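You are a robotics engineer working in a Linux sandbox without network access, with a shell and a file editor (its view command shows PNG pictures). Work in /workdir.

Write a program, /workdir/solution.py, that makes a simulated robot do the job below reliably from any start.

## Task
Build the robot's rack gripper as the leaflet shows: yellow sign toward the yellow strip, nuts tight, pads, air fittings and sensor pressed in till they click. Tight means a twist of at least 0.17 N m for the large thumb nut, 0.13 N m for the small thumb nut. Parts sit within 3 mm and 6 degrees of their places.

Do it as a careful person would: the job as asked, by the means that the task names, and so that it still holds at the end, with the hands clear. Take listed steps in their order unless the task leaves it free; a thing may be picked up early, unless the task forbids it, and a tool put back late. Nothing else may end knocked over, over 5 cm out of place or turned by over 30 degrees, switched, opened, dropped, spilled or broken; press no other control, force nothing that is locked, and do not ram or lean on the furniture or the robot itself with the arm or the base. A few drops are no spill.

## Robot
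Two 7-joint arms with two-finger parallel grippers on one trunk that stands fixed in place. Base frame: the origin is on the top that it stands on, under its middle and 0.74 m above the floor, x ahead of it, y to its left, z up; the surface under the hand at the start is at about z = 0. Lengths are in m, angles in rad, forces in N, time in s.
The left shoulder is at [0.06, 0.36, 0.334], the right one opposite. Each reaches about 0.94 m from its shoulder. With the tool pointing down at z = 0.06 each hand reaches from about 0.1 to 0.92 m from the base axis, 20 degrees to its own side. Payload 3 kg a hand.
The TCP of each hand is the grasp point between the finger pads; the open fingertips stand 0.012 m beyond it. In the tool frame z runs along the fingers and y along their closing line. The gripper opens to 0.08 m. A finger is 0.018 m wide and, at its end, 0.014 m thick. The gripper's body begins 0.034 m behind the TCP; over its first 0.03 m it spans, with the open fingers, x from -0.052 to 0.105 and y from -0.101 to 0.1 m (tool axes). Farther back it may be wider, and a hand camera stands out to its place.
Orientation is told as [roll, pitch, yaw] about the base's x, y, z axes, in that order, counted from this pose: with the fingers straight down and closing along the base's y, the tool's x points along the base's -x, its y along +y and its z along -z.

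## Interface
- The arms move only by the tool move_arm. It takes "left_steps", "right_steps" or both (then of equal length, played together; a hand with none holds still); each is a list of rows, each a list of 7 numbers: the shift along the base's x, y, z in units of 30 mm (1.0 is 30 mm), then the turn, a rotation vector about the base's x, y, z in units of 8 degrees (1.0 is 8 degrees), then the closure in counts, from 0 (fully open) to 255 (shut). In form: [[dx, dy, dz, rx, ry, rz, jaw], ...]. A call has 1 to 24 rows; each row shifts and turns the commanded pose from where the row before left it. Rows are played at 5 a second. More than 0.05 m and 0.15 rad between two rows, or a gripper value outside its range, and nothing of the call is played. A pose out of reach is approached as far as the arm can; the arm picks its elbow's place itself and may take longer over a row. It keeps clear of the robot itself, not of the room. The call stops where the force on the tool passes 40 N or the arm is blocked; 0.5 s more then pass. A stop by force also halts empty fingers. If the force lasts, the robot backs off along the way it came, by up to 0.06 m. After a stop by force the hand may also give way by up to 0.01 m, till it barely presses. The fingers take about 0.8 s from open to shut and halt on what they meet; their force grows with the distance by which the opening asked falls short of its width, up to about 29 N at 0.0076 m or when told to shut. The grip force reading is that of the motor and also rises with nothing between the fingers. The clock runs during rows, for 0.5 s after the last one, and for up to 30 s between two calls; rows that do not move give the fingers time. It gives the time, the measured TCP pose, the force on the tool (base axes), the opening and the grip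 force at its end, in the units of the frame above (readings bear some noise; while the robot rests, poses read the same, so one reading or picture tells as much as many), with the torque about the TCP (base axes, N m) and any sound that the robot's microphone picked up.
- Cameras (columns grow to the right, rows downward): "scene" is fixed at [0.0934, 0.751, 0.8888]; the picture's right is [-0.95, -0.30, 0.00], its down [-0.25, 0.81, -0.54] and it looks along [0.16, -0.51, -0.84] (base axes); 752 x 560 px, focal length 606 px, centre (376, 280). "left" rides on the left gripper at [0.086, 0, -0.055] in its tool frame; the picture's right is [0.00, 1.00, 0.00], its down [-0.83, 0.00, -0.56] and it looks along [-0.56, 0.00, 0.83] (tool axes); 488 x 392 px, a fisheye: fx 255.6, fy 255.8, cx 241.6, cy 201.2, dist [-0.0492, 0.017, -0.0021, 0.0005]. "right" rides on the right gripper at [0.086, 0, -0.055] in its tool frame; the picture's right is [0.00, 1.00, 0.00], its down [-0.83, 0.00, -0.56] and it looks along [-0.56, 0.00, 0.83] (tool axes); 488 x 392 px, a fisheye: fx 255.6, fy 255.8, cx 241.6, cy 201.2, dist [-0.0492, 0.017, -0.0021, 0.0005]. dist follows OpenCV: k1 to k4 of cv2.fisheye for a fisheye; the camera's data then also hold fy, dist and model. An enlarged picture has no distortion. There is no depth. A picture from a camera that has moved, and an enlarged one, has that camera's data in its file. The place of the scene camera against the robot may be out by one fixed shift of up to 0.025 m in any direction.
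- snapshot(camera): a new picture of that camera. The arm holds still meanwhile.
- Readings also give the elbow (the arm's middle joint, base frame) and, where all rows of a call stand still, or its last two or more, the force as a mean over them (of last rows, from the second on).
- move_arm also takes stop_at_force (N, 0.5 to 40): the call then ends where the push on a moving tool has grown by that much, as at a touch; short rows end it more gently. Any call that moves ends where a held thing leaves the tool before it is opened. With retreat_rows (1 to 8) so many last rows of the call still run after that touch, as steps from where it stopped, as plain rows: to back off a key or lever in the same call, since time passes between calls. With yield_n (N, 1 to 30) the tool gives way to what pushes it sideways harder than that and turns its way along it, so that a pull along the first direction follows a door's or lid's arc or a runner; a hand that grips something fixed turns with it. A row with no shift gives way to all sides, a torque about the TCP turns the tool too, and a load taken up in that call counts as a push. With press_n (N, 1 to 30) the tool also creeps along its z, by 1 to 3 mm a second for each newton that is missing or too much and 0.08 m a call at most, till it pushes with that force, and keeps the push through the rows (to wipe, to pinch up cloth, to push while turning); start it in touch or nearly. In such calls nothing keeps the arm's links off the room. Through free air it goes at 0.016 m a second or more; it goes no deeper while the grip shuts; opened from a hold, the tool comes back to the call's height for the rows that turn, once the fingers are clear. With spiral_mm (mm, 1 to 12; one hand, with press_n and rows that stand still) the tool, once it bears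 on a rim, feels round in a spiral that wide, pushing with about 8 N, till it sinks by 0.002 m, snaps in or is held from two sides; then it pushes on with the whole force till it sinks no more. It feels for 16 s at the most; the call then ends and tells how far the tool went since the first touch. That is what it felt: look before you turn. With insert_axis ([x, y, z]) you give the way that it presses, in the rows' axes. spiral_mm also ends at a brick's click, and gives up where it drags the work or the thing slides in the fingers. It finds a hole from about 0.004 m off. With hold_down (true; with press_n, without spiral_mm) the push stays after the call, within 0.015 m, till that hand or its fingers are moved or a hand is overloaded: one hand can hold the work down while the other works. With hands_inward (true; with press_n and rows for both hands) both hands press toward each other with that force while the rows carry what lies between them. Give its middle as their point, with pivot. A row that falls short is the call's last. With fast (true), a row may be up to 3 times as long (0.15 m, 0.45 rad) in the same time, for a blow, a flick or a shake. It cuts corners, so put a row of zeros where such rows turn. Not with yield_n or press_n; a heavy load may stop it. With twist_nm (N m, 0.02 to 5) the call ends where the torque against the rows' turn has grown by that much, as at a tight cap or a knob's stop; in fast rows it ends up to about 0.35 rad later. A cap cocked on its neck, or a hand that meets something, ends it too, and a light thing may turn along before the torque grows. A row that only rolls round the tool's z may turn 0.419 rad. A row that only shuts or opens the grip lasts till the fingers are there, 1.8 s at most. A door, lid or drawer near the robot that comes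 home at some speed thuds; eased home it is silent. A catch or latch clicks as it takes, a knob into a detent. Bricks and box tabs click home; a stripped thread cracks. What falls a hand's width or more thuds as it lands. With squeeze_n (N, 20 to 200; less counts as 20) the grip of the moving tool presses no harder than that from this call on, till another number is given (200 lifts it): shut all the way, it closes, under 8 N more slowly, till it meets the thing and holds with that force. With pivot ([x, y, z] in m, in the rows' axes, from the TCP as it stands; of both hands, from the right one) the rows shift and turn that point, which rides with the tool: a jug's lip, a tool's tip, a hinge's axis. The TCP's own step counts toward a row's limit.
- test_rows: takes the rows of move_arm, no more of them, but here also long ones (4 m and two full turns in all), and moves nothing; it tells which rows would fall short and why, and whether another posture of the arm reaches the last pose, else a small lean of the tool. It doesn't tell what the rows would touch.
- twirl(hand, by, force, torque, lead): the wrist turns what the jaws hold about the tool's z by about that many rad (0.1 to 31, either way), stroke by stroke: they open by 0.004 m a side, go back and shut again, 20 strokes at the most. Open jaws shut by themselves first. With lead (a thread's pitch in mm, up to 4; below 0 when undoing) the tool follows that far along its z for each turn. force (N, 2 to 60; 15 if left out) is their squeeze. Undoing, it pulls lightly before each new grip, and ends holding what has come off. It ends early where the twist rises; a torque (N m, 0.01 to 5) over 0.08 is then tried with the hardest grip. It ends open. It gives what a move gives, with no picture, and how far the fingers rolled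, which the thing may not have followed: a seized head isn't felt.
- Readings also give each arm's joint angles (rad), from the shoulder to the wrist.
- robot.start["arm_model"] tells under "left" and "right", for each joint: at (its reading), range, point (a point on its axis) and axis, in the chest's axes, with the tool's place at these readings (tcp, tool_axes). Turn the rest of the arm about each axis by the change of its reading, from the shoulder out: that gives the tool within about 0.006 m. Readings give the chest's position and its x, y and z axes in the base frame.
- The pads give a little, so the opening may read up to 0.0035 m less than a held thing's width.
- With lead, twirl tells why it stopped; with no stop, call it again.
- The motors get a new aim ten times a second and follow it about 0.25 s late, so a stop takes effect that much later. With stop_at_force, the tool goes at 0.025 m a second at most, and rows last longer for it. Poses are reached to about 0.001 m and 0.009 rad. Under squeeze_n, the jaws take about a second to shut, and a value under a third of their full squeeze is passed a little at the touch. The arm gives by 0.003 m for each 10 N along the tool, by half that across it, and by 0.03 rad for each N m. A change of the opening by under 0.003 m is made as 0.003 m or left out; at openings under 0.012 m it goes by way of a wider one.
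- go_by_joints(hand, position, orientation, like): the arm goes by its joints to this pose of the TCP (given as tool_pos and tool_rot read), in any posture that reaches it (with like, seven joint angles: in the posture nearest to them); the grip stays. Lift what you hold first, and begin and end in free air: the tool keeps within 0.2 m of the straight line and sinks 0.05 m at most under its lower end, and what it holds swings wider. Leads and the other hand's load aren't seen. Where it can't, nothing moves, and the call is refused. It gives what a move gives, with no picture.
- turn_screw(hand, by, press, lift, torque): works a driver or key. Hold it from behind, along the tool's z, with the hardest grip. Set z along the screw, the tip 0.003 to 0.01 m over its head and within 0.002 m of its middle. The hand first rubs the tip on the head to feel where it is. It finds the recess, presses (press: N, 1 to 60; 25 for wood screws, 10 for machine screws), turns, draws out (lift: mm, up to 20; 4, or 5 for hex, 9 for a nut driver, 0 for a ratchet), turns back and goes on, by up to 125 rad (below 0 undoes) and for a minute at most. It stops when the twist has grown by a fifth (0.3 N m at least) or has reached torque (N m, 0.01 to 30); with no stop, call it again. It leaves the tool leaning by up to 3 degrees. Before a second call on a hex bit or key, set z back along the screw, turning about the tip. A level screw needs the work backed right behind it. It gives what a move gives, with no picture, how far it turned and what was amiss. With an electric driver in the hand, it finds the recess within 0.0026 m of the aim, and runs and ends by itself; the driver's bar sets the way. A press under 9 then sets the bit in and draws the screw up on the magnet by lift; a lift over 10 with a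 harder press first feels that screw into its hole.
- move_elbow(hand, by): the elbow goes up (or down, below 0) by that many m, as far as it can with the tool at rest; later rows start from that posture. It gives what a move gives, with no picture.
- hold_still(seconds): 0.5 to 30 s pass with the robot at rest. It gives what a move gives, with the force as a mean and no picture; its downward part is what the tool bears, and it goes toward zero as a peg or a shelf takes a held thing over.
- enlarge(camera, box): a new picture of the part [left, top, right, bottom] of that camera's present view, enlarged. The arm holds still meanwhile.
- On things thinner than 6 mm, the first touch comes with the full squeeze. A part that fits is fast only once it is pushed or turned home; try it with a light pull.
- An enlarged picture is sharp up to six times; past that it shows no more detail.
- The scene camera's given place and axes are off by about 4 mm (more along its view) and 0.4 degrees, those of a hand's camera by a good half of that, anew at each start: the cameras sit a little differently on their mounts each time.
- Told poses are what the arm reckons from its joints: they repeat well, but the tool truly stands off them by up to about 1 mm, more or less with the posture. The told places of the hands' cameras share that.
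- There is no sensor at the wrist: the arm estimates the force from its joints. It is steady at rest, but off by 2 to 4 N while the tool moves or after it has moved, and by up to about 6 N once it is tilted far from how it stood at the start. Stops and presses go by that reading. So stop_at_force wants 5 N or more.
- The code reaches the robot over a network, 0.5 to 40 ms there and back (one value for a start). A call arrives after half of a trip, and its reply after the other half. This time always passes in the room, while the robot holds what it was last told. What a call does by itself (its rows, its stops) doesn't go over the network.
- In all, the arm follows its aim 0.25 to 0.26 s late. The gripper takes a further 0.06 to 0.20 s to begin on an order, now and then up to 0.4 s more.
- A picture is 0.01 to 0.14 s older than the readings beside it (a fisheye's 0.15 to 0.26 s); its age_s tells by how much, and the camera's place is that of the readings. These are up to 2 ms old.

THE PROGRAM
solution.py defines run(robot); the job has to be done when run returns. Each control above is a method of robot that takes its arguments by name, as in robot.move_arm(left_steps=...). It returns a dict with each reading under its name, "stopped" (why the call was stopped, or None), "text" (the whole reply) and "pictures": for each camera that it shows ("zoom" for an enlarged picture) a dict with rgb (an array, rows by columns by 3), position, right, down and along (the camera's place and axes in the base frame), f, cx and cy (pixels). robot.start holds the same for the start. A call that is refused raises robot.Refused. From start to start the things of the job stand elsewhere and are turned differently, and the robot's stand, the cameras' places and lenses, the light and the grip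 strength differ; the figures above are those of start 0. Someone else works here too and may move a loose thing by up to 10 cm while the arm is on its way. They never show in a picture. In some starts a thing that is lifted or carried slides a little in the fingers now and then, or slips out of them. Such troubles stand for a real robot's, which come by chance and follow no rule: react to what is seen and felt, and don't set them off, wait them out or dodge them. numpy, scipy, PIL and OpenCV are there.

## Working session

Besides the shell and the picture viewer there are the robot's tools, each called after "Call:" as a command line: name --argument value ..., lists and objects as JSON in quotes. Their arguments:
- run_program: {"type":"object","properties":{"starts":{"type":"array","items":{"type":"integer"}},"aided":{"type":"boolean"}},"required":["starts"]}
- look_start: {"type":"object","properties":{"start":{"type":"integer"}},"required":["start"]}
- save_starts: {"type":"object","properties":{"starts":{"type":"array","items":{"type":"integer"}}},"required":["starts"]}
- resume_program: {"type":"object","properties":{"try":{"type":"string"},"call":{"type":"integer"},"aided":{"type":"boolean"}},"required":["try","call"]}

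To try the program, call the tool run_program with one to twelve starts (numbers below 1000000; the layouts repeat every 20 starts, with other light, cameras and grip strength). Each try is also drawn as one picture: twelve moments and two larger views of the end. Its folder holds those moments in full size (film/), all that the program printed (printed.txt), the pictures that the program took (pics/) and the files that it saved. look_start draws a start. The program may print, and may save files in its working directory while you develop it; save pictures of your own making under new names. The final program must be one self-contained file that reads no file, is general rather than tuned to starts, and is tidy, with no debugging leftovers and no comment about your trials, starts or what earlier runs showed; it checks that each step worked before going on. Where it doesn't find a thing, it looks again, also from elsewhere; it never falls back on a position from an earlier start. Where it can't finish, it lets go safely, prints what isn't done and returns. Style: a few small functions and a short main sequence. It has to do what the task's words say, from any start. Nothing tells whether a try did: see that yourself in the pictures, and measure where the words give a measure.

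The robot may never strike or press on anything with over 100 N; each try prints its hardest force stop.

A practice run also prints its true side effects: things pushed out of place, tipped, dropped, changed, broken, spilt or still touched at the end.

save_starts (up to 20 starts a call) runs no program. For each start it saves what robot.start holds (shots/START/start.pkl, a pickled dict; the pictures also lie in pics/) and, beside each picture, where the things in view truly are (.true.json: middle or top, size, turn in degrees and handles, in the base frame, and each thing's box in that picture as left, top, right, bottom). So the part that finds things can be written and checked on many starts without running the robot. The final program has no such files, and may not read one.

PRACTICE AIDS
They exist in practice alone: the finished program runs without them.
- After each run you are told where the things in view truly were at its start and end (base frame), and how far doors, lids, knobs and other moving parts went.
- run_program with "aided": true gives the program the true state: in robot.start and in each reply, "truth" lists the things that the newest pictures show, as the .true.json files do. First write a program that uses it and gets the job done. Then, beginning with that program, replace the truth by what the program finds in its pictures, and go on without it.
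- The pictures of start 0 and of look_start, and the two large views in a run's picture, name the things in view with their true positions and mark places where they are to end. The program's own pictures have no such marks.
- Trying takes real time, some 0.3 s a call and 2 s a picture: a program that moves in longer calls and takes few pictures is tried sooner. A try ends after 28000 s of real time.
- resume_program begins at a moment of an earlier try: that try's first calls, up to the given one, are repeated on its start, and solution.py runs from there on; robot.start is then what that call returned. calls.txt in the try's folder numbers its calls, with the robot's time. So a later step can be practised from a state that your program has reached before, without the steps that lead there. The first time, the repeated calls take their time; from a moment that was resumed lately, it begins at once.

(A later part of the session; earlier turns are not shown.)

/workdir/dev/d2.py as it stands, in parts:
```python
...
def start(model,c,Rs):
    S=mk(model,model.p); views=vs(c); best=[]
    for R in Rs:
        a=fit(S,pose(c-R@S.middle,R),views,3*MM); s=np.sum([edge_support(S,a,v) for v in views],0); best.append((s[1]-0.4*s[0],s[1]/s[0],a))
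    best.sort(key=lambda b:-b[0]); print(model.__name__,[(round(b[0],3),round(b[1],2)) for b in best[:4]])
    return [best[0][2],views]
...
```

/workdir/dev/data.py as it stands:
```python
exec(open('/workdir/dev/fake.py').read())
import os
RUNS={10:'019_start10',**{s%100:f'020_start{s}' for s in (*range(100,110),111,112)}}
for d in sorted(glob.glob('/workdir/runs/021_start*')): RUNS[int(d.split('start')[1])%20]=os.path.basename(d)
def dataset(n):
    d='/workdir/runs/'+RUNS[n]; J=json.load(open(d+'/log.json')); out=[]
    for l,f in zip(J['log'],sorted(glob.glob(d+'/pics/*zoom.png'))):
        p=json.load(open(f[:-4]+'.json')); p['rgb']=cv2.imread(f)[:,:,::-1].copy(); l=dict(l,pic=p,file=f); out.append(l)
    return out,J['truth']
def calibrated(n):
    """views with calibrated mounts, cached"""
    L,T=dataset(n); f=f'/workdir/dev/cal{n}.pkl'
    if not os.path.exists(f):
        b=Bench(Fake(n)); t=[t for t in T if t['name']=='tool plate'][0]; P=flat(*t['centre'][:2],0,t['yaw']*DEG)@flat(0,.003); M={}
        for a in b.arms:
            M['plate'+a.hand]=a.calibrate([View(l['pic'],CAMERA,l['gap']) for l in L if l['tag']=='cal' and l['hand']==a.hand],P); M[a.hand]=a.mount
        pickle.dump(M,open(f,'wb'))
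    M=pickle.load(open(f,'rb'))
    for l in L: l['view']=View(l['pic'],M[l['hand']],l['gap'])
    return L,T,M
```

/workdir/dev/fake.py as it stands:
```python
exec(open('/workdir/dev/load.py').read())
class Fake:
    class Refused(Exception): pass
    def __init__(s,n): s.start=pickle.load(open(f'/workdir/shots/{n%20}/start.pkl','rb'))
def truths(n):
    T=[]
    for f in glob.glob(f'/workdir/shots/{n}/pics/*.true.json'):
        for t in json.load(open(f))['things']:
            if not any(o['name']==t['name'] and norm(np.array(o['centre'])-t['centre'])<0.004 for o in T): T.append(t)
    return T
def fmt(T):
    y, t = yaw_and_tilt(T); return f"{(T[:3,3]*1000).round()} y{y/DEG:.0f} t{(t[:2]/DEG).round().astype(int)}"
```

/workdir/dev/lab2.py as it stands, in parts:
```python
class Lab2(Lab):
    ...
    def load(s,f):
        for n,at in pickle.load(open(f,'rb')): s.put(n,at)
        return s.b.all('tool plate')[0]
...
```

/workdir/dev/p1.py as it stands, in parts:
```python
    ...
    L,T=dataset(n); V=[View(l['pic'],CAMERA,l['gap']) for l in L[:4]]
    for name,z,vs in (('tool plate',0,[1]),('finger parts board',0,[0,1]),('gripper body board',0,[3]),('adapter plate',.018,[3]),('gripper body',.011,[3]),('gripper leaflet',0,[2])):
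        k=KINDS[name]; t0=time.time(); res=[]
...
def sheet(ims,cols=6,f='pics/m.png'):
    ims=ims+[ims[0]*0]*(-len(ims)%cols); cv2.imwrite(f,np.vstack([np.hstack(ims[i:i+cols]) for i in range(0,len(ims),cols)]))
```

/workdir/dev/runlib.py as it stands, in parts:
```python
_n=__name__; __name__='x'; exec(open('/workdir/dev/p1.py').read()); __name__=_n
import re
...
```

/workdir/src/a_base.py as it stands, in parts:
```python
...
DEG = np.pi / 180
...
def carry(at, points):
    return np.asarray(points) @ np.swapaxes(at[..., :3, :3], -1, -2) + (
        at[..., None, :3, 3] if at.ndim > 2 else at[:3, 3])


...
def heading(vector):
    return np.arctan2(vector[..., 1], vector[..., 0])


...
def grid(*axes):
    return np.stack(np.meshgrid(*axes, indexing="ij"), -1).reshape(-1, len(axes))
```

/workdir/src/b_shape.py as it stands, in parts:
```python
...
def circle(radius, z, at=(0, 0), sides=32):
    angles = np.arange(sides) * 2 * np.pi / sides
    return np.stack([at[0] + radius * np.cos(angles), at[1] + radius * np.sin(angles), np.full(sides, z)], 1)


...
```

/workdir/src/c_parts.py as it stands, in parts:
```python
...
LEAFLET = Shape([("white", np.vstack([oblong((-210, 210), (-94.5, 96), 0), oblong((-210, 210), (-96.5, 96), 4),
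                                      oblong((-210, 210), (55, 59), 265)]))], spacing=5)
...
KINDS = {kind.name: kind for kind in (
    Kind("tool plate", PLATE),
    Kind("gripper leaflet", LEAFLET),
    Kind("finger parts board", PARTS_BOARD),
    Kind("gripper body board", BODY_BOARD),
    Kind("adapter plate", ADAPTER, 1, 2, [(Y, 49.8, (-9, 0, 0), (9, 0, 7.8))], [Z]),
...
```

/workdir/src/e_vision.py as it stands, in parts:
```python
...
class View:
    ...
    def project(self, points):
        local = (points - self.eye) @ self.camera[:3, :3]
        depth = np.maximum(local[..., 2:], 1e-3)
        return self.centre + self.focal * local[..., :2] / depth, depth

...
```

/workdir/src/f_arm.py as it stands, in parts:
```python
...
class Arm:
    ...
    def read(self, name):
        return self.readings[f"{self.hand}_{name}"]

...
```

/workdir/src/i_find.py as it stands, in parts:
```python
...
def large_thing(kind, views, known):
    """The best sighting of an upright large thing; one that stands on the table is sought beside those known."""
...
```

```bash
cd /workdir; export OPENBLAS_NUM_THREADS=1; cat > dev/w1.py <<'E'
_n=__name__; __name__='x'; exec(open('/workdir/dev/p1.py').read()); __name__=_n
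ims=[]
for n in range(20):
    L,T,M=calibrated(n); v=L[2]['view']
    t=[t for t in T if t['name']=='gripper leaflet'][0]
    _,sh,th=large_thing(KINDS['gripper leaflet'],[l['view'] for l in L[:3]],[])
    c=carry(th.at,LEAFLET.corners); rear=c[:,0].max()
    print(n,round(sh,2),'rear',round(rear,3),'yaw',round(heading(th.at[:,1])/DEG),np.round(t['centre'],3))
    # bird view
    P=grid(np.arange(0.95,0.5,-0.002),np.arange(0.6,-0.5,-0.002),[0]); px=v.project(P)[0].reshape(225,550,2)
    im=np.clip(cv2.remap(v.image,px[...,0].astype('f4'),px[...,1].astype('f4'),1)[:,:,::-1]*1.3,0,255).astype('u1').copy()
    for x in (0.7,0.8): cv2.line(im,(0,int((0.95-x)/.002)),(20,int((0.95-x)/.002)),(0,255,255),1)
    r=int((0.95-rear)/.002)
    for k in range(0,550,12): cv2.circle(im,(k,r),1,(255,0,255),-1)
    cv2.putText(im,str(n),(5,15),0,.5,(0,0,255),2); ims.append(cv2.resize(im,None,fx=.7,fy=.7))
sheet(ims,4)
E
python3 dev/w1.py
```

```text
0 0.75 rear 0.741 yaw 0 [0.64 0.12 0.13]
1 0.95 rear 0.754 yaw 1 [0.65 0.15 0.13]
2 0.9 rear 0.745 yaw 1 [0.64 0.24 0.13]
3 0.79 rear 0.691 yaw -4 [0.58 0.12 0.13]
4 0.88 rear 0.76 yaw 10 [0.63 0.12 0.13]
5 0.8 rear 0.769 yaw 11 [0.63 0.14 0.13]
6 0.94 rear 0.773 yaw -4 [0.67 0.2  0.13]
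7 0.93 rear 0.772 yaw 7 [0.65 0.22 0.13]
8 0.75 rear 0.709 yaw -8 [0.58 0.1  0.13]
9 0.91 rear 0.754 yaw 3 [0.65 0.18 0.13]
10 0.91 rear 0.769 yaw 5 [0.66 0.26 0.13]
11 0.91 rear 0.742 yaw 0 [0.64 0.07 0.13]
12 0.88 rear 0.743 yaw 1 [0.64 0.1  0.13]
13 0.94 rear 0.747 yaw 5 [0.63 0.27 0.13]
14 0.83 rear 0.714 yaw -1 [ 0.61 -0.07  0.13]
15 0.93 rear 0.777 yaw -6 [0.66 0.06 0.13]
16 0.91 rear 0.775 yaw 1 [0.67 0.2  0.13]
17 0.91 rear 0.766 yaw -6 [0.65 0.25 0.13]
18 0.75 rear 0.726 yaw 7 [0.6  0.18 0.13]
19 0.91 rear 0.742 yaw 4 [0.63 0.15 0.13]
```

View /workdir/pics/m.png

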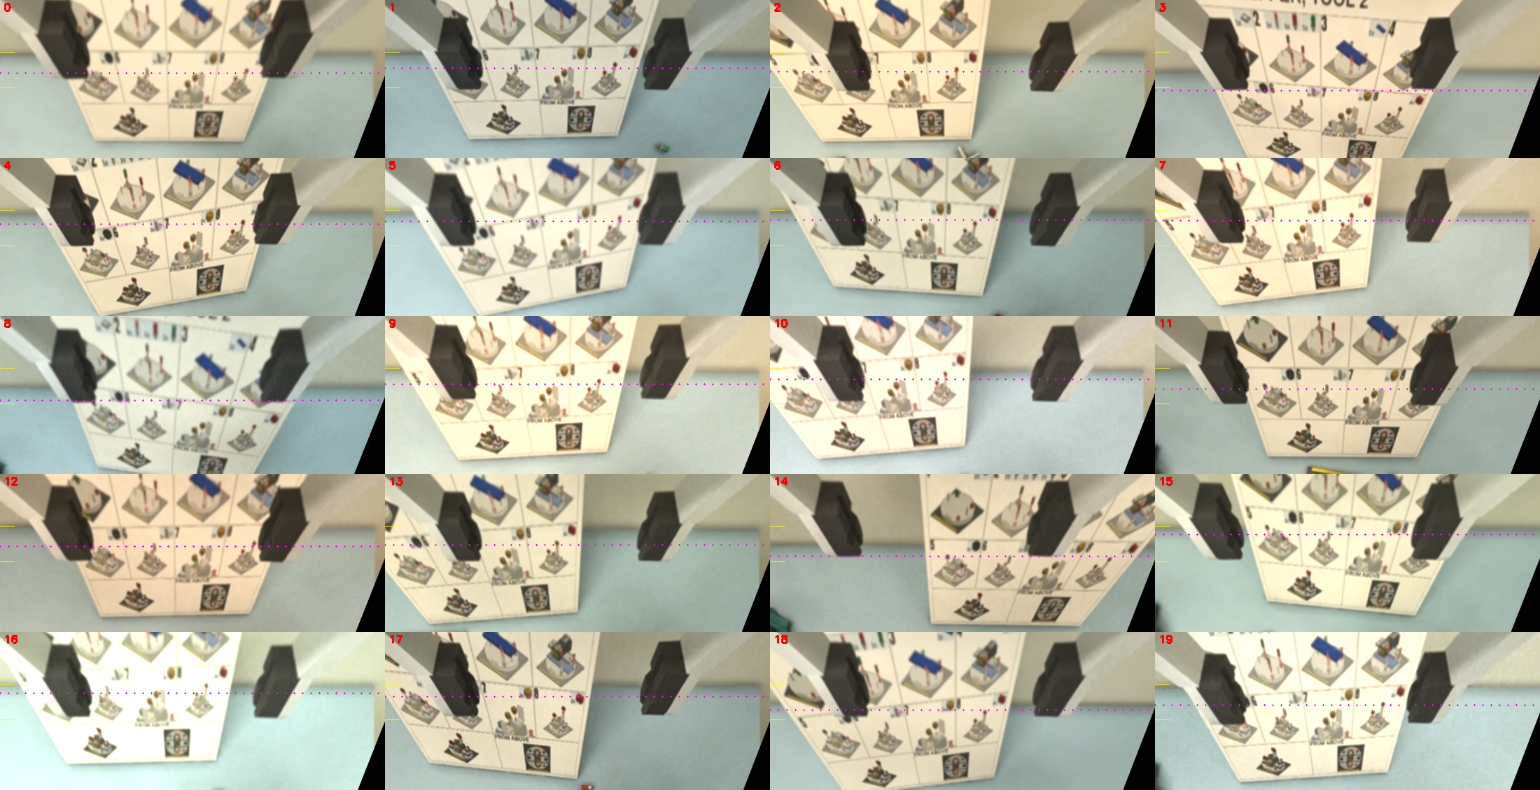

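```bash
cd /workdir; cat dev/p6.py dev/p7.py dev/load.py; ls dev/*.pkl | head -50; export OPENBLAS_NUM_THREADS=1; python3 - <<'E'
exec(open('/workdir/dev/data.py').read())
L,T,M=calibrated(2)
print([(l['tag'],l['hand']) for l in L]); print({k:v for k,v in L[-1].items() if k not in('pic','view')})
for t in T: print({k:v for k,v in t.items() if k not in ('box',)})
E
grep -A3 -B12 "adapter plate NONE" runs/023_start2/trace.txt | grep TEST | cut -c1-330
```

```text
_n=__name__; __name__='x'; exec(open('/workdir/dev/p2.py').read()); __name__=_n
ims=[]
for n in map(int,sys.argv[1:]):
    L,T,M=calibrated(n); b=Bench(Fake(n)); t0=time.time()
    pics=[(b.arms[l['hand']=='right'],View(l['pic'],CAMERA,l['gap'])) for l in L[:4]]
    U=[v for _,v in pics]; b.things=cloth_heap(U); find_plate(b,U); find_large_things(b,U[:3],[KINDS['gripper leaflet']]); s=f'{n} pl {match(b.plate,T)[0]:.0f} lf {match(b.things[-1],T)[0]:.0f}'; b.plate.at=M['plateright']; V=[l['view'] for l in L[:4]]; find_large_things(b,V,LEVELS); s+=f' {time.time()-t0:.0f}s'
    for th in b.things:
        if th.kind in LEVELS and not th.fitted:
            d,_,t=match(th,T); s+=f" {th.kind.name[-8:-3]} {d:.1f}/{wrap(2*(heading(th.at[:,0])-t['yaw']*DEG))/2/DEG:.0f}"
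    P,crowd=unexplained(V[:2]+V[3:],b.things); P=P[crowd>0]; crowd=(crowd[crowd>0]*1000).astype(int)
    S=np.array([t['centre'] for t in T if t['name'] in KINDS and KINDS[t['name']].small]); D=norm((P[:,None]-S)[...,:2])
    print(s,'least crowd',min(crowd[D[:,j]<0.025].max(initial=0) for j in range(len(S))),'false',crowd[D.min(1)>0.05].max(initial=0),len(b.things),flush=True)
    im=np.zeros((350,600,3),np.uint8); h=b.relief().widened[0][100:800:2,450:1650:2]; im[...]=np.clip(h*3000,0,150)[...,None]
    for p,c in zip(P,crowd): im[int(p[0]*500),int((p[1]+.45)*500)]=(0,255,255) if c>=70 else (255,100,0)
    cv2.imwrite(f'/workdir/pics/u{n}.png',im)
_n=__name__; __name__='x'; exec(open('/workdir/dev/p2.py').read()); __name__=_n
for n in map(int,sys.argv[1:]):
    L,T,M=calibrated(n); V=[l['view'] for l in L[:4]]; k=KINDS['gripper leaflet']
    t=[t for t in T if t['name']==k.name][0]; at=flat(*t['centre'][:2],0,t['yaw']*DEG)
    rng=np.random.default_rng(0); out=[]
    starts=[at@flat(*rng.uniform(-.018,.018,2),0,rng.uniform(-4,4)*DEG) for _ in range(12)]
    for reach,rounds in ((13,9),(25,14),(35,14)):
        ok=0
        for s in starts:
            f=fit(k.shape,s,V,reach*MM,(k.step*2,)*2+(.0002,.001,.001,.25),rounds); ok+=apart(k,f,at)<0.005
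        out.append(ok)
    print(n,out)
import glob,pickle,json,sys,time
exec(''.join(open(f).read() for f in sorted(glob.glob('/workdir/src/*.py'))))
np.set_printoptions(precision=2,suppress=True,linewidth=170)
dev/C4.pkl
dev/bad.pkl
dev/cal0.pkl
dev/cal1.pkl
dev/cal10.pkl
dev/cal11.pkl
dev/cal12.pkl
dev/cal13.pkl
dev/cal14.pkl
dev/cal15.pkl
dev/cal16.pkl
dev/cal17.pkl
dev/cal18.pkl
dev/cal19.pkl
dev/cal2.pkl
dev/cal3.pkl
dev/cal4.pkl
dev/cal5.pkl
dev/cal6.pkl
dev/cal7.pkl
dev/cal8.pkl
dev/cal9.pkl
dev/res0.pkl
dev/res1.pkl
dev/res10.pkl
dev/res11.pkl
dev/res12.pkl
dev/res13.pkl
dev/res14.pkl
dev/res15.pkl
dev/res16.pkl
dev/res17.pkl
dev/res18.pkl
dev/res19.pkl
dev/res2.pkl
dev/res3.pkl
dev/res4.pkl
dev/res5.pkl
dev/res6.pkl
dev/res7.pkl
dev/res8.pkl
dev/res9.pkl
[('tile', 'right'), ('tile', 'right'), ('tile', 'right'), ('tile', 'left'), ('cal', 'left'), ('cal', 'left'), ('cal', 'left'), ('cal', 'left'), ('adapter plate', 'left'), ('adapter plate', 'left'), ('adapter plate', 'left'), ('gripper body', 'left'), ('gripper body', 'left'), ('gripper body', 'left'), ('cal', 'right'), ('cal', 'right'), ('cal', 'right'), ('cal', 'right'), ('spot0', 'right'), ('spot0', 'right'), ('spot0', 'right'), ('spot1', 'right'), ('spot2', 'right'), ('spot2', 'right'), ('spot2', 'right'), ('spot3', 'left'), ('spot3', 'left'), ('spot3', 'left'), ('spot4', 'left'), ('spot4', 'left'), ('spot4', 'left'), ('spot5', 'left'), ('spot5', 'left'), ('spot5', 'left'), ('spot6', 'left'), ('spot6', 'left'), ('spot6', 'left')]
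{'tag': 'spot6', 'hand': 'left', 'gap': 0.08, 'point': [0.185, 0.047, 0.015], 'span': 0.15, 'file': '/workdir/runs/020_start102/pics/166_zoom.png'}
{'name': 'tool plate', 'centre': [0.307, 0.194, 0.026], 'size': [0.176, 0.182, 0.051], 'yaw': -83.0, 'tilt': 0, 'foot_top_z': [0.0, 0.051]}
{'name': 'adapter plate', 'centre': [0.435, 0.474, 0.022], 'size': [0.146, 0.05, 0.008], 'yaw': -77.0, 'tilt': 0, 'foot_top_z': [0.018, 0.026]}
{'name': 'gripper body', 'centre': [0.312, 0.503, 0.041], 'size': [0.14, 0.1, 0.059], 'yaw': -159.0, 'tilt': 0, 'foot_top_z': [0.011, 0.07]}
{'name': 'gripper finger', 'centre': [0.397, -0.038, 0.035], 'size': [0.02, 0.046, 0.047], 'yaw': -171.0, 'tilt': 0, 'foot_top_z': [0.011, 0.058]}
{'name': 'gripper finger', 'centre': [0.512, 0.036, 0.01], 'size': [0.02, 0.046, 0.047], 'yaw': -148.0, 'tilt': 90, 'foot_top_z': [0.0, 0.02]}
{'name': 'large thumb nut', 'centre': [0.32, -0.051, 0.02], 'size': [0.024, 0.024, 0.018], 'yaw': 167.0, 'tilt': 0, 'foot_top_z': [0.011, 0.029]}
{'name': 'small thumb nut', 'centre': [0.196, -0.066, 0.008], 'size': [0.019, 0.019, 0.016], 'yaw': 66.0, 'tilt': 0, 'foot_top_z': [0.0, 0.016]}
{'name': 'finger pad', 'centre': [0.443, -0.16, 0.013], 'size': [0.027, 0.013, 0.02], 'yaw': 33.0, 'tilt': 111, 'foot_top_z': [0.0, 0.026]}
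{'name': 'large thumb nut', 'centre': [0.185, 0.047, 0.009], 'size': [0.024, 0.024, 0.018], 'yaw': -75.0, 'tilt': 0, 'foot_top_z': [0.0, 0.018]}
{'name': 'small thumb nut', 'centre': [0.264, -0.196, 0.009], 'size': [0.019, 0.019, 0.016], 'yaw': 43.0, 'tilt': 90, 'foot_top_z': [-0.004, 0.021]}
{'name': 'finger pad', 'centre': [0.406, -0.098, 0.018], 'size': [0.027, 0.013, 0.02], 'yaw': 32.0, 'tilt': 90, 'foot_top_z': [0.011, 0.024]}
{'name': 'green air fitting', 'centre': [0.363, 0.014, 0.018], 'size': [0.014, 0.014, 0.035], 'yaw': -170.0, 'tilt': 91, 'foot_top_z': [0.008, 0.028]}
{'name': 'red air fitting', 'centre': [0.373, -0.206, 0.007], 'size': [0.014, 0.014, 0.035], 'yaw': -89.0, 'tilt': 92, 'foot_top_z': [-0.003, 0.017]}
{'name': 'rack sensor', 'centre': [0.444, -0.1, 0.043], 'size': [0.013, 0.013, 0.055], 'yaw': -90.0, 'tilt': 0, 'foot_top_z': [0.015, 0.07]}
{'name': 'gripper leaflet', 'centre': [0.644, 0.239, 0.133], 'size': [0.42, 0.193, 0.265], 'yaw': -89.0, 'tilt': 0, 'foot_top_z': [0.0, 0.265]}
{'name': 'finger parts board', 'centre': [0.352, -0.04, 0.012], 'size': [0.22, 0.23, 0.024], 'yaw': -90.0, 'tilt': 0, 'foot_top_z': [0.0, 0.024]}
{'name': 'gripper body board', 'centre': [0.367, 0.457, 0.009], 'size': [0.2, 0.23, 0.018], 'yaw': -77.0, 'tilt': 0, 'foot_top_z': [0.0, 0.018]}
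{'name': 'teal scrub top', 'centre': [0.484, 0.779, 0.041], 'corners': [[0.377, 0.859, 0.014], [0.393, 0.67, 0.004], [0.616, 0.742, 0.002], [0.538, 0.875, 0.001]], 'top_z': 0.142, 'own_corners': [[0.37, 0.786, 0.002], [0.501, 0.804, 0.001], [0.384, 0.678, 0.006], [0.413, 0.849, 0.001]], 'lies_open': 0.13, 'neck': [0.617, 0.752, 0.003]}
291 plan_move>reaches>reaches>can_follow TEST 8 left hand would fall short: row 6, 7, 8 (row 6: joint 3, 7 at its end (1 is at the shoulder); short by 0.019 m and 0.035 rad; another posture of the arm reaches the last pose)
292 plan_move>reaches>reaches>can_follow TEST 12 left hand would fall short: row 11, 12 (row 11: the arm would meet the robot's body; short by 0.038 m and 0.367 rad; another posture of the arm reaches the last pose)
294 plan_move>reaches>reaches>can_follow TEST 8 left hand would fall short: row 6, 7, 8 (row 6: joint 3, 7 at its end (1 is at the shoulder); short by 0.019 m and 0.035 rad; another posture of the arm reaches the last pose)
295 plan_move>reaches>reaches>can_follow TEST 12 left hand would fall short: row 11, 12 (row 11: the arm would meet the robot's body; short by 0.038 m and 0.367 rad; another posture of the arm reaches the last pose)
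297 plan_move>reaches>reaches>can_follow TEST 8 left hand would fall short: row 7, 8 (row 7: joint 3, 7 at its end (1 is at the shoulder); short by 0.078 m and 0.14 rad; another posture of the arm reaches the last pose)
298 plan_move>reaches>reaches>can_follow TEST 12 left hand would fall short: row 10, 12 (row 10: the arm would meet the robot's body; short by 0.039 m and 0.367 rad; another posture of the arm reaches the last pose)
300 plan_move>reaches>reaches>can_follow TEST 8 left hand would fall short: row 7, 8 (row 7: joint 3, 7 at its end (1 is at the shoulder); short by 0.078 m and 0.14 rad; another posture of the arm reaches the last pose)
301 plan_move>reaches>reaches>can_follow TEST 12 left hand would fall short: row 10, 12 (row 10: the arm would meet the robot's body; short by 0.039 m and 0.367 rad; another posture of the arm reaches the last pose)
303 plan_move>reaches>reaches>can_follow TEST 8 left hand would fall short: row 7 (row 7: the arm would meet the robot's body; short by 0.06 m and 0.244 rad; another posture of the arm reaches the last pose)
304 plan_move>reaches>reaches>can_follow TEST 10 left hand would fall short: row 4, 5, 6, 7, 8, 9, 10 (row 4: joint 1, 7 at its end (1 is at the shoulder); short by 0.07 m and 0.454 rad; another posture of the arm reaches the last pose)
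306 plan_move>reaches>reaches>can_follow TEST 8 left hand would fall short: row 7 (row 7: the arm would meet the robot's body; short by 0.06 m and 0.244 rad; another posture of the arm reaches the last pose)
307 plan_move>reaches>reaches>can_follow TEST 10 left hand would fall short: row 4, 5, 6, 7, 8, 9, 10 (row 4: joint 1, 7 at its end (1 is at the shoulder); short by 0.07 m and 0.454 rad; another posture of the arm reaches the last pose)
```

```bash
cd /workdir; grep -E " q\[|NONE|####" runs/023_start2/trace.txt | sed -E 's/ +/ /g; s/\[ /[/g; s/F \[.*gap [0-9.]+//; s/^([0-9]+) [0-9]+s [a-z_>]* /\1 /' | sed -n '20,75p' | cut -c1-120; cat dev/p2.py | head -30; python3 -c "
import pickle; print(pickle.load(open('/workdir/shots/0/start.pkl','rb'))['arm_model']['left']['range'])"
```

```text
223 l 24 [418.9 457.9 362.3] y-72 t[0 -22]  q[-2.6 0.9 2.3 2.6 -0.3 1.2 -1.2] 
224 l 20 [250.5 678.8 419.1] y45 t[0 0]  q[-2.7 1.3 2.3 2.3 -0.9 1.9 0.6] 
229 r 24 [359.6 20.4 60.3] y97 t[-9 51]  q[0.8 0.7 0.4 1.9 -0.8 1.5 -0.1] 
230 r 3 [360. 20. 60.7] y97 t[-9 50]  q[0.8 0.7 0.4 1.9 -0.8 1.5 -0.1] 
237 r 17 [358.7 235. 73.6] y128 t[-2 -40]  q[0.1 1.1 1. 1.9 -0.4 0.4 -1.2] 
#### mount rack sensor
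255 r 21 [444.3 -100.1 94.6] y-139 t[0 0]  q[-0.7 0.7 1.2 2.4 -1.1 0.8 -2.5] 
262 r 14 [269.5 142.1 100.5] y-158 t[1 0]  q[0.1 0.8 1.1 2.2 -1. 0.9 -1.7] 
#### mount adapter plate
282 r 24 [510.7 -355.5 363.1] y72 t[0 -1]  q[-1.9 0.7 2.1 2.3 -0.6 1.3 -0.7] 
283 r 20 [249.9 -679.7 419.3] y-45 t[0 0]  q[-2.7 1.3 2.3 2.3 -0.9 1.9 0.6] 
== plan_move cpu 0.7 adapter plate NONE
312 l 15 [435.6 473. 61.6] y103 t[0 0]  q[-1.2 0.3 0.8 2.7 -0.8 0.3 2.1] 
320 l 24 [466.1 336.8 52.6] y-66 t[0 0]  q[-1.1 0.5 1. 2.6 -1.1 0.5 -0.3] 
321 l 19 [459.3 240. 46.1] y-180 t[1 0]  q[-1. 0.8 1.1 2.5 -1.3 0.7 -2. ] 
329 l 24 [411.4 532.1 367.7] y-54 t[0 0]  q[-2.5 0.9 2.3 2.4 -0.6 1.4 -0.8] 
330 l 17 [249.8 679.6 419.8] y45 t[0 0]  q[-2.6 1.3 2.3 2.3 -0.9 1.9 0.6] 
335 r 24 [635.1 -175.3 272.7] y105 t[0 3]  q[-0.8 1.2 1.7 1.8 -1.2 1.6 -0.8] 
336 r 19 [458.3 239.8 44. ] y-180 t[0 5]  q[0.2 1.5 1.3 1.4 -1.5 1.3 -1.6] 
343 r 18 [311.9 195. 80. ] y97 t[-1 5]  q[0.1 1.2 1.2 1.8 -1.3 1.3 0.1] 
#### recover Trouble('there is no room for the hand as the adapter plate now sits in it')
350 r 16 [459.9 239. 45.8] y-180 t[0 5]  q[0.2 1.4 1.2 1.4 -1.4 1.2 -1.6] 
#### mount adapter plate
373 r 12 [459.6 239.1 48.2] y180 t[1 2]  q[0.3 1.3 1.1 1.4 -1.2 1.2 -1.6] 
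380 r 18 [310.4 194.1 81.3] y97 t[0 5]  q[0.2 1. 1.1 1.8 -1.1 1.1 0.1] 
#### mount gripper body
399 r 24 [520. -426.8 370.6] y13 t[1 2]  q[-1.8 0.9 2. 2.2 -0.8 1.5 0.2] 
400 r 14 [250. -679.6 418.9] y-45 t[0 0]  q[-2.7 1.3 2.3 2.3 -0.9 1.9 0.6] 
== plan_move cpu 7.9 gripper body NONE
429 l 15 [303.7 522.3 69.8] y111 t[0 40]  q[-2.7 1.3 1.2 2.8 -1.1 1. 1.7] 
437 l 24 [419.1 394.5 58.4] y-43 t[0 40]  q[-1.3 1.3 1.3 2.3 -1.3 1.9 0.3] 
438 l 15 [449.9 301.4 51.9] y-120 t[0 40]  q[-1.1 1.2 1.3 2.6 -2. 1.7 -0.5] 
449 l 9 [459.5 320.5 61.8] y-120 t[0 0]  q[-1.5 1.4 1.4 2.6 -1.6 1.3 -1.1] 
#### recover Missing("the gripper body isn't where it should be")
#### mount gripper body
467 l 18 [249.3 680.1 419.7] y45 t[0 0]  q[-2.6 1.4 2.3 2.3 -0.9 1.9 0.7] 
472 r 24 [667.2 -232.2 286.7] y126 t[-3 2]  q[-0.9 1.3 1.7 1.8 -1.3 1.6 -1.3] 
473 r 22 [461. 317.3 66.4] y-120 t[-4 4]  q[0.5 1.5 1.3 1. -1.3 1.3 -2.8] 
481 r 14 [309.9 192.8 97.1] y-173 t[0 0]  q[0.1 1.1 1.2 1.9 -1.2 1.1 -1.4] 
#### mount large thumb nut
505 r 18 [185.5 45.6 46.6] y113 t[0 -4]  q[-0.1 0.9 1.1 2.5 -1.4 0.7 0.2] 
512 r 12 [304.2 250.8 82.4] y112 t[0 -5]  q[0.3 1.1 1.1 1.8 -1.1 1. -0.2] 
536 r 7 [302.8 251.2 83.9] y138 t[0 0]  q[0.3 1.1 1.1 1.7 -1.1 1.1 -0.6] 
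#### mount large thumb nut
598 r 21 [320.2 -52. 61.1] y163 t[0 0]  q[-0.6 1. 1.3 2.6 -1.4 0.9 -1.1] 
606 r 10 [317.6 135.8 86. ] y127 t[0 1]  q[-0. 1. 1.2 2.1 -1.2 1. -0.4] 
628 r 6 [317. 135.8 83.9] y147 t[0 0]  q[-0.1 1.1 1.2 2.1 -1.2 1. -0.7] 
#### mount gripper finger
== plan_move cpu 0.2 gripper finger NONE
744 r 15 [400.5 -58.2 78.1] y-171 t[0 -1]  q[-0.7 1. 1.3 2.4 -1.4 1. -1.7] 
752 r 17 [256.1 187.3 143.4] y97 t[0 0]  q[0.1 0.9 1.2 2. -1. 1. 0.1] 
#### mount gripper finger
== plan_move cpu 0.1 gripper finger NONE
== plan_move cpu 0.0 gripper finger NONE
774 r 16 [512.9 58.4 44.6] y29 t[0 -5]  q[-0. 0.9 0.8 1.9 -1. 0.7 0.9] 
782 r 7 [580.7 -77.2 38.1] y30 t[0 -5]  q[-0.3 0.8 0.8 2. -1. 0.6 0.6] 
_n=__name__; __name__='x'; exec(open('/workdir/dev/p1.py').read()); __name__=_n
def bigs(n,L,T,M):
    b=Bench(Fake(n))
    for t in T:
        k=KINDS.get(t['name'])
        if k and not k.small:
            at=flat(*t['centre'][:2],t['foot_top_z'][0],t['yaw']*DEG)
            b.things.append(Thing(k,M['plateright'] if k.name=='tool plate' else at))
    return b
def tiltof(at): return np.arccos(at[2,2])/DEG
def centre(th):
    return th.middle
def match(th,T):
    c=[(norm(th.middle-t['centre']),t) for t in T if t['name']==th.kind.name]; d,t=min(c,key=lambda x:x[0])
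    return d*1000,tiltof(th.at)-t['tilt'],t
if __name__=='__main__':
  for n in map(int,sys.argv[1:]):
    L,T,M=calibrated(n); b=bigs(n,L,T,M)
    for tag in sorted({l['tag'] for l in L if l['tag'].startswith('spot')}):
        ls=[l for l in L if l['tag']==tag]; V=[l['view'] for l in ls]; c=np.array(ls[0]['point']); t0=time.time()
        F=small_things(b,V,c,0.055)
        print(n,tag,len(V),f'{time.time()-t0:.1f}s',[t['name'] for t in T if t['name'] in KINDS and KINDS[t['name']].small and norm((c-t['centre'])[:2])<0.052])
        for s in F[:5]:
            d,dt,t=match(s.thing,T); print(f"    {s.thing.kind.name:18s} {s.score:.2f} {s.share:.2f} d={d:.0f} dt={dt:.0f}")
[[-2.86234, 2.86234], [-1.72788, 1.72788], [-2.86234, 2.86234], [0.10472, 3.03687], [-2.86234, 2.86234], [-0.57596, 3.12414], [-3.64774, 2.07694]]
```

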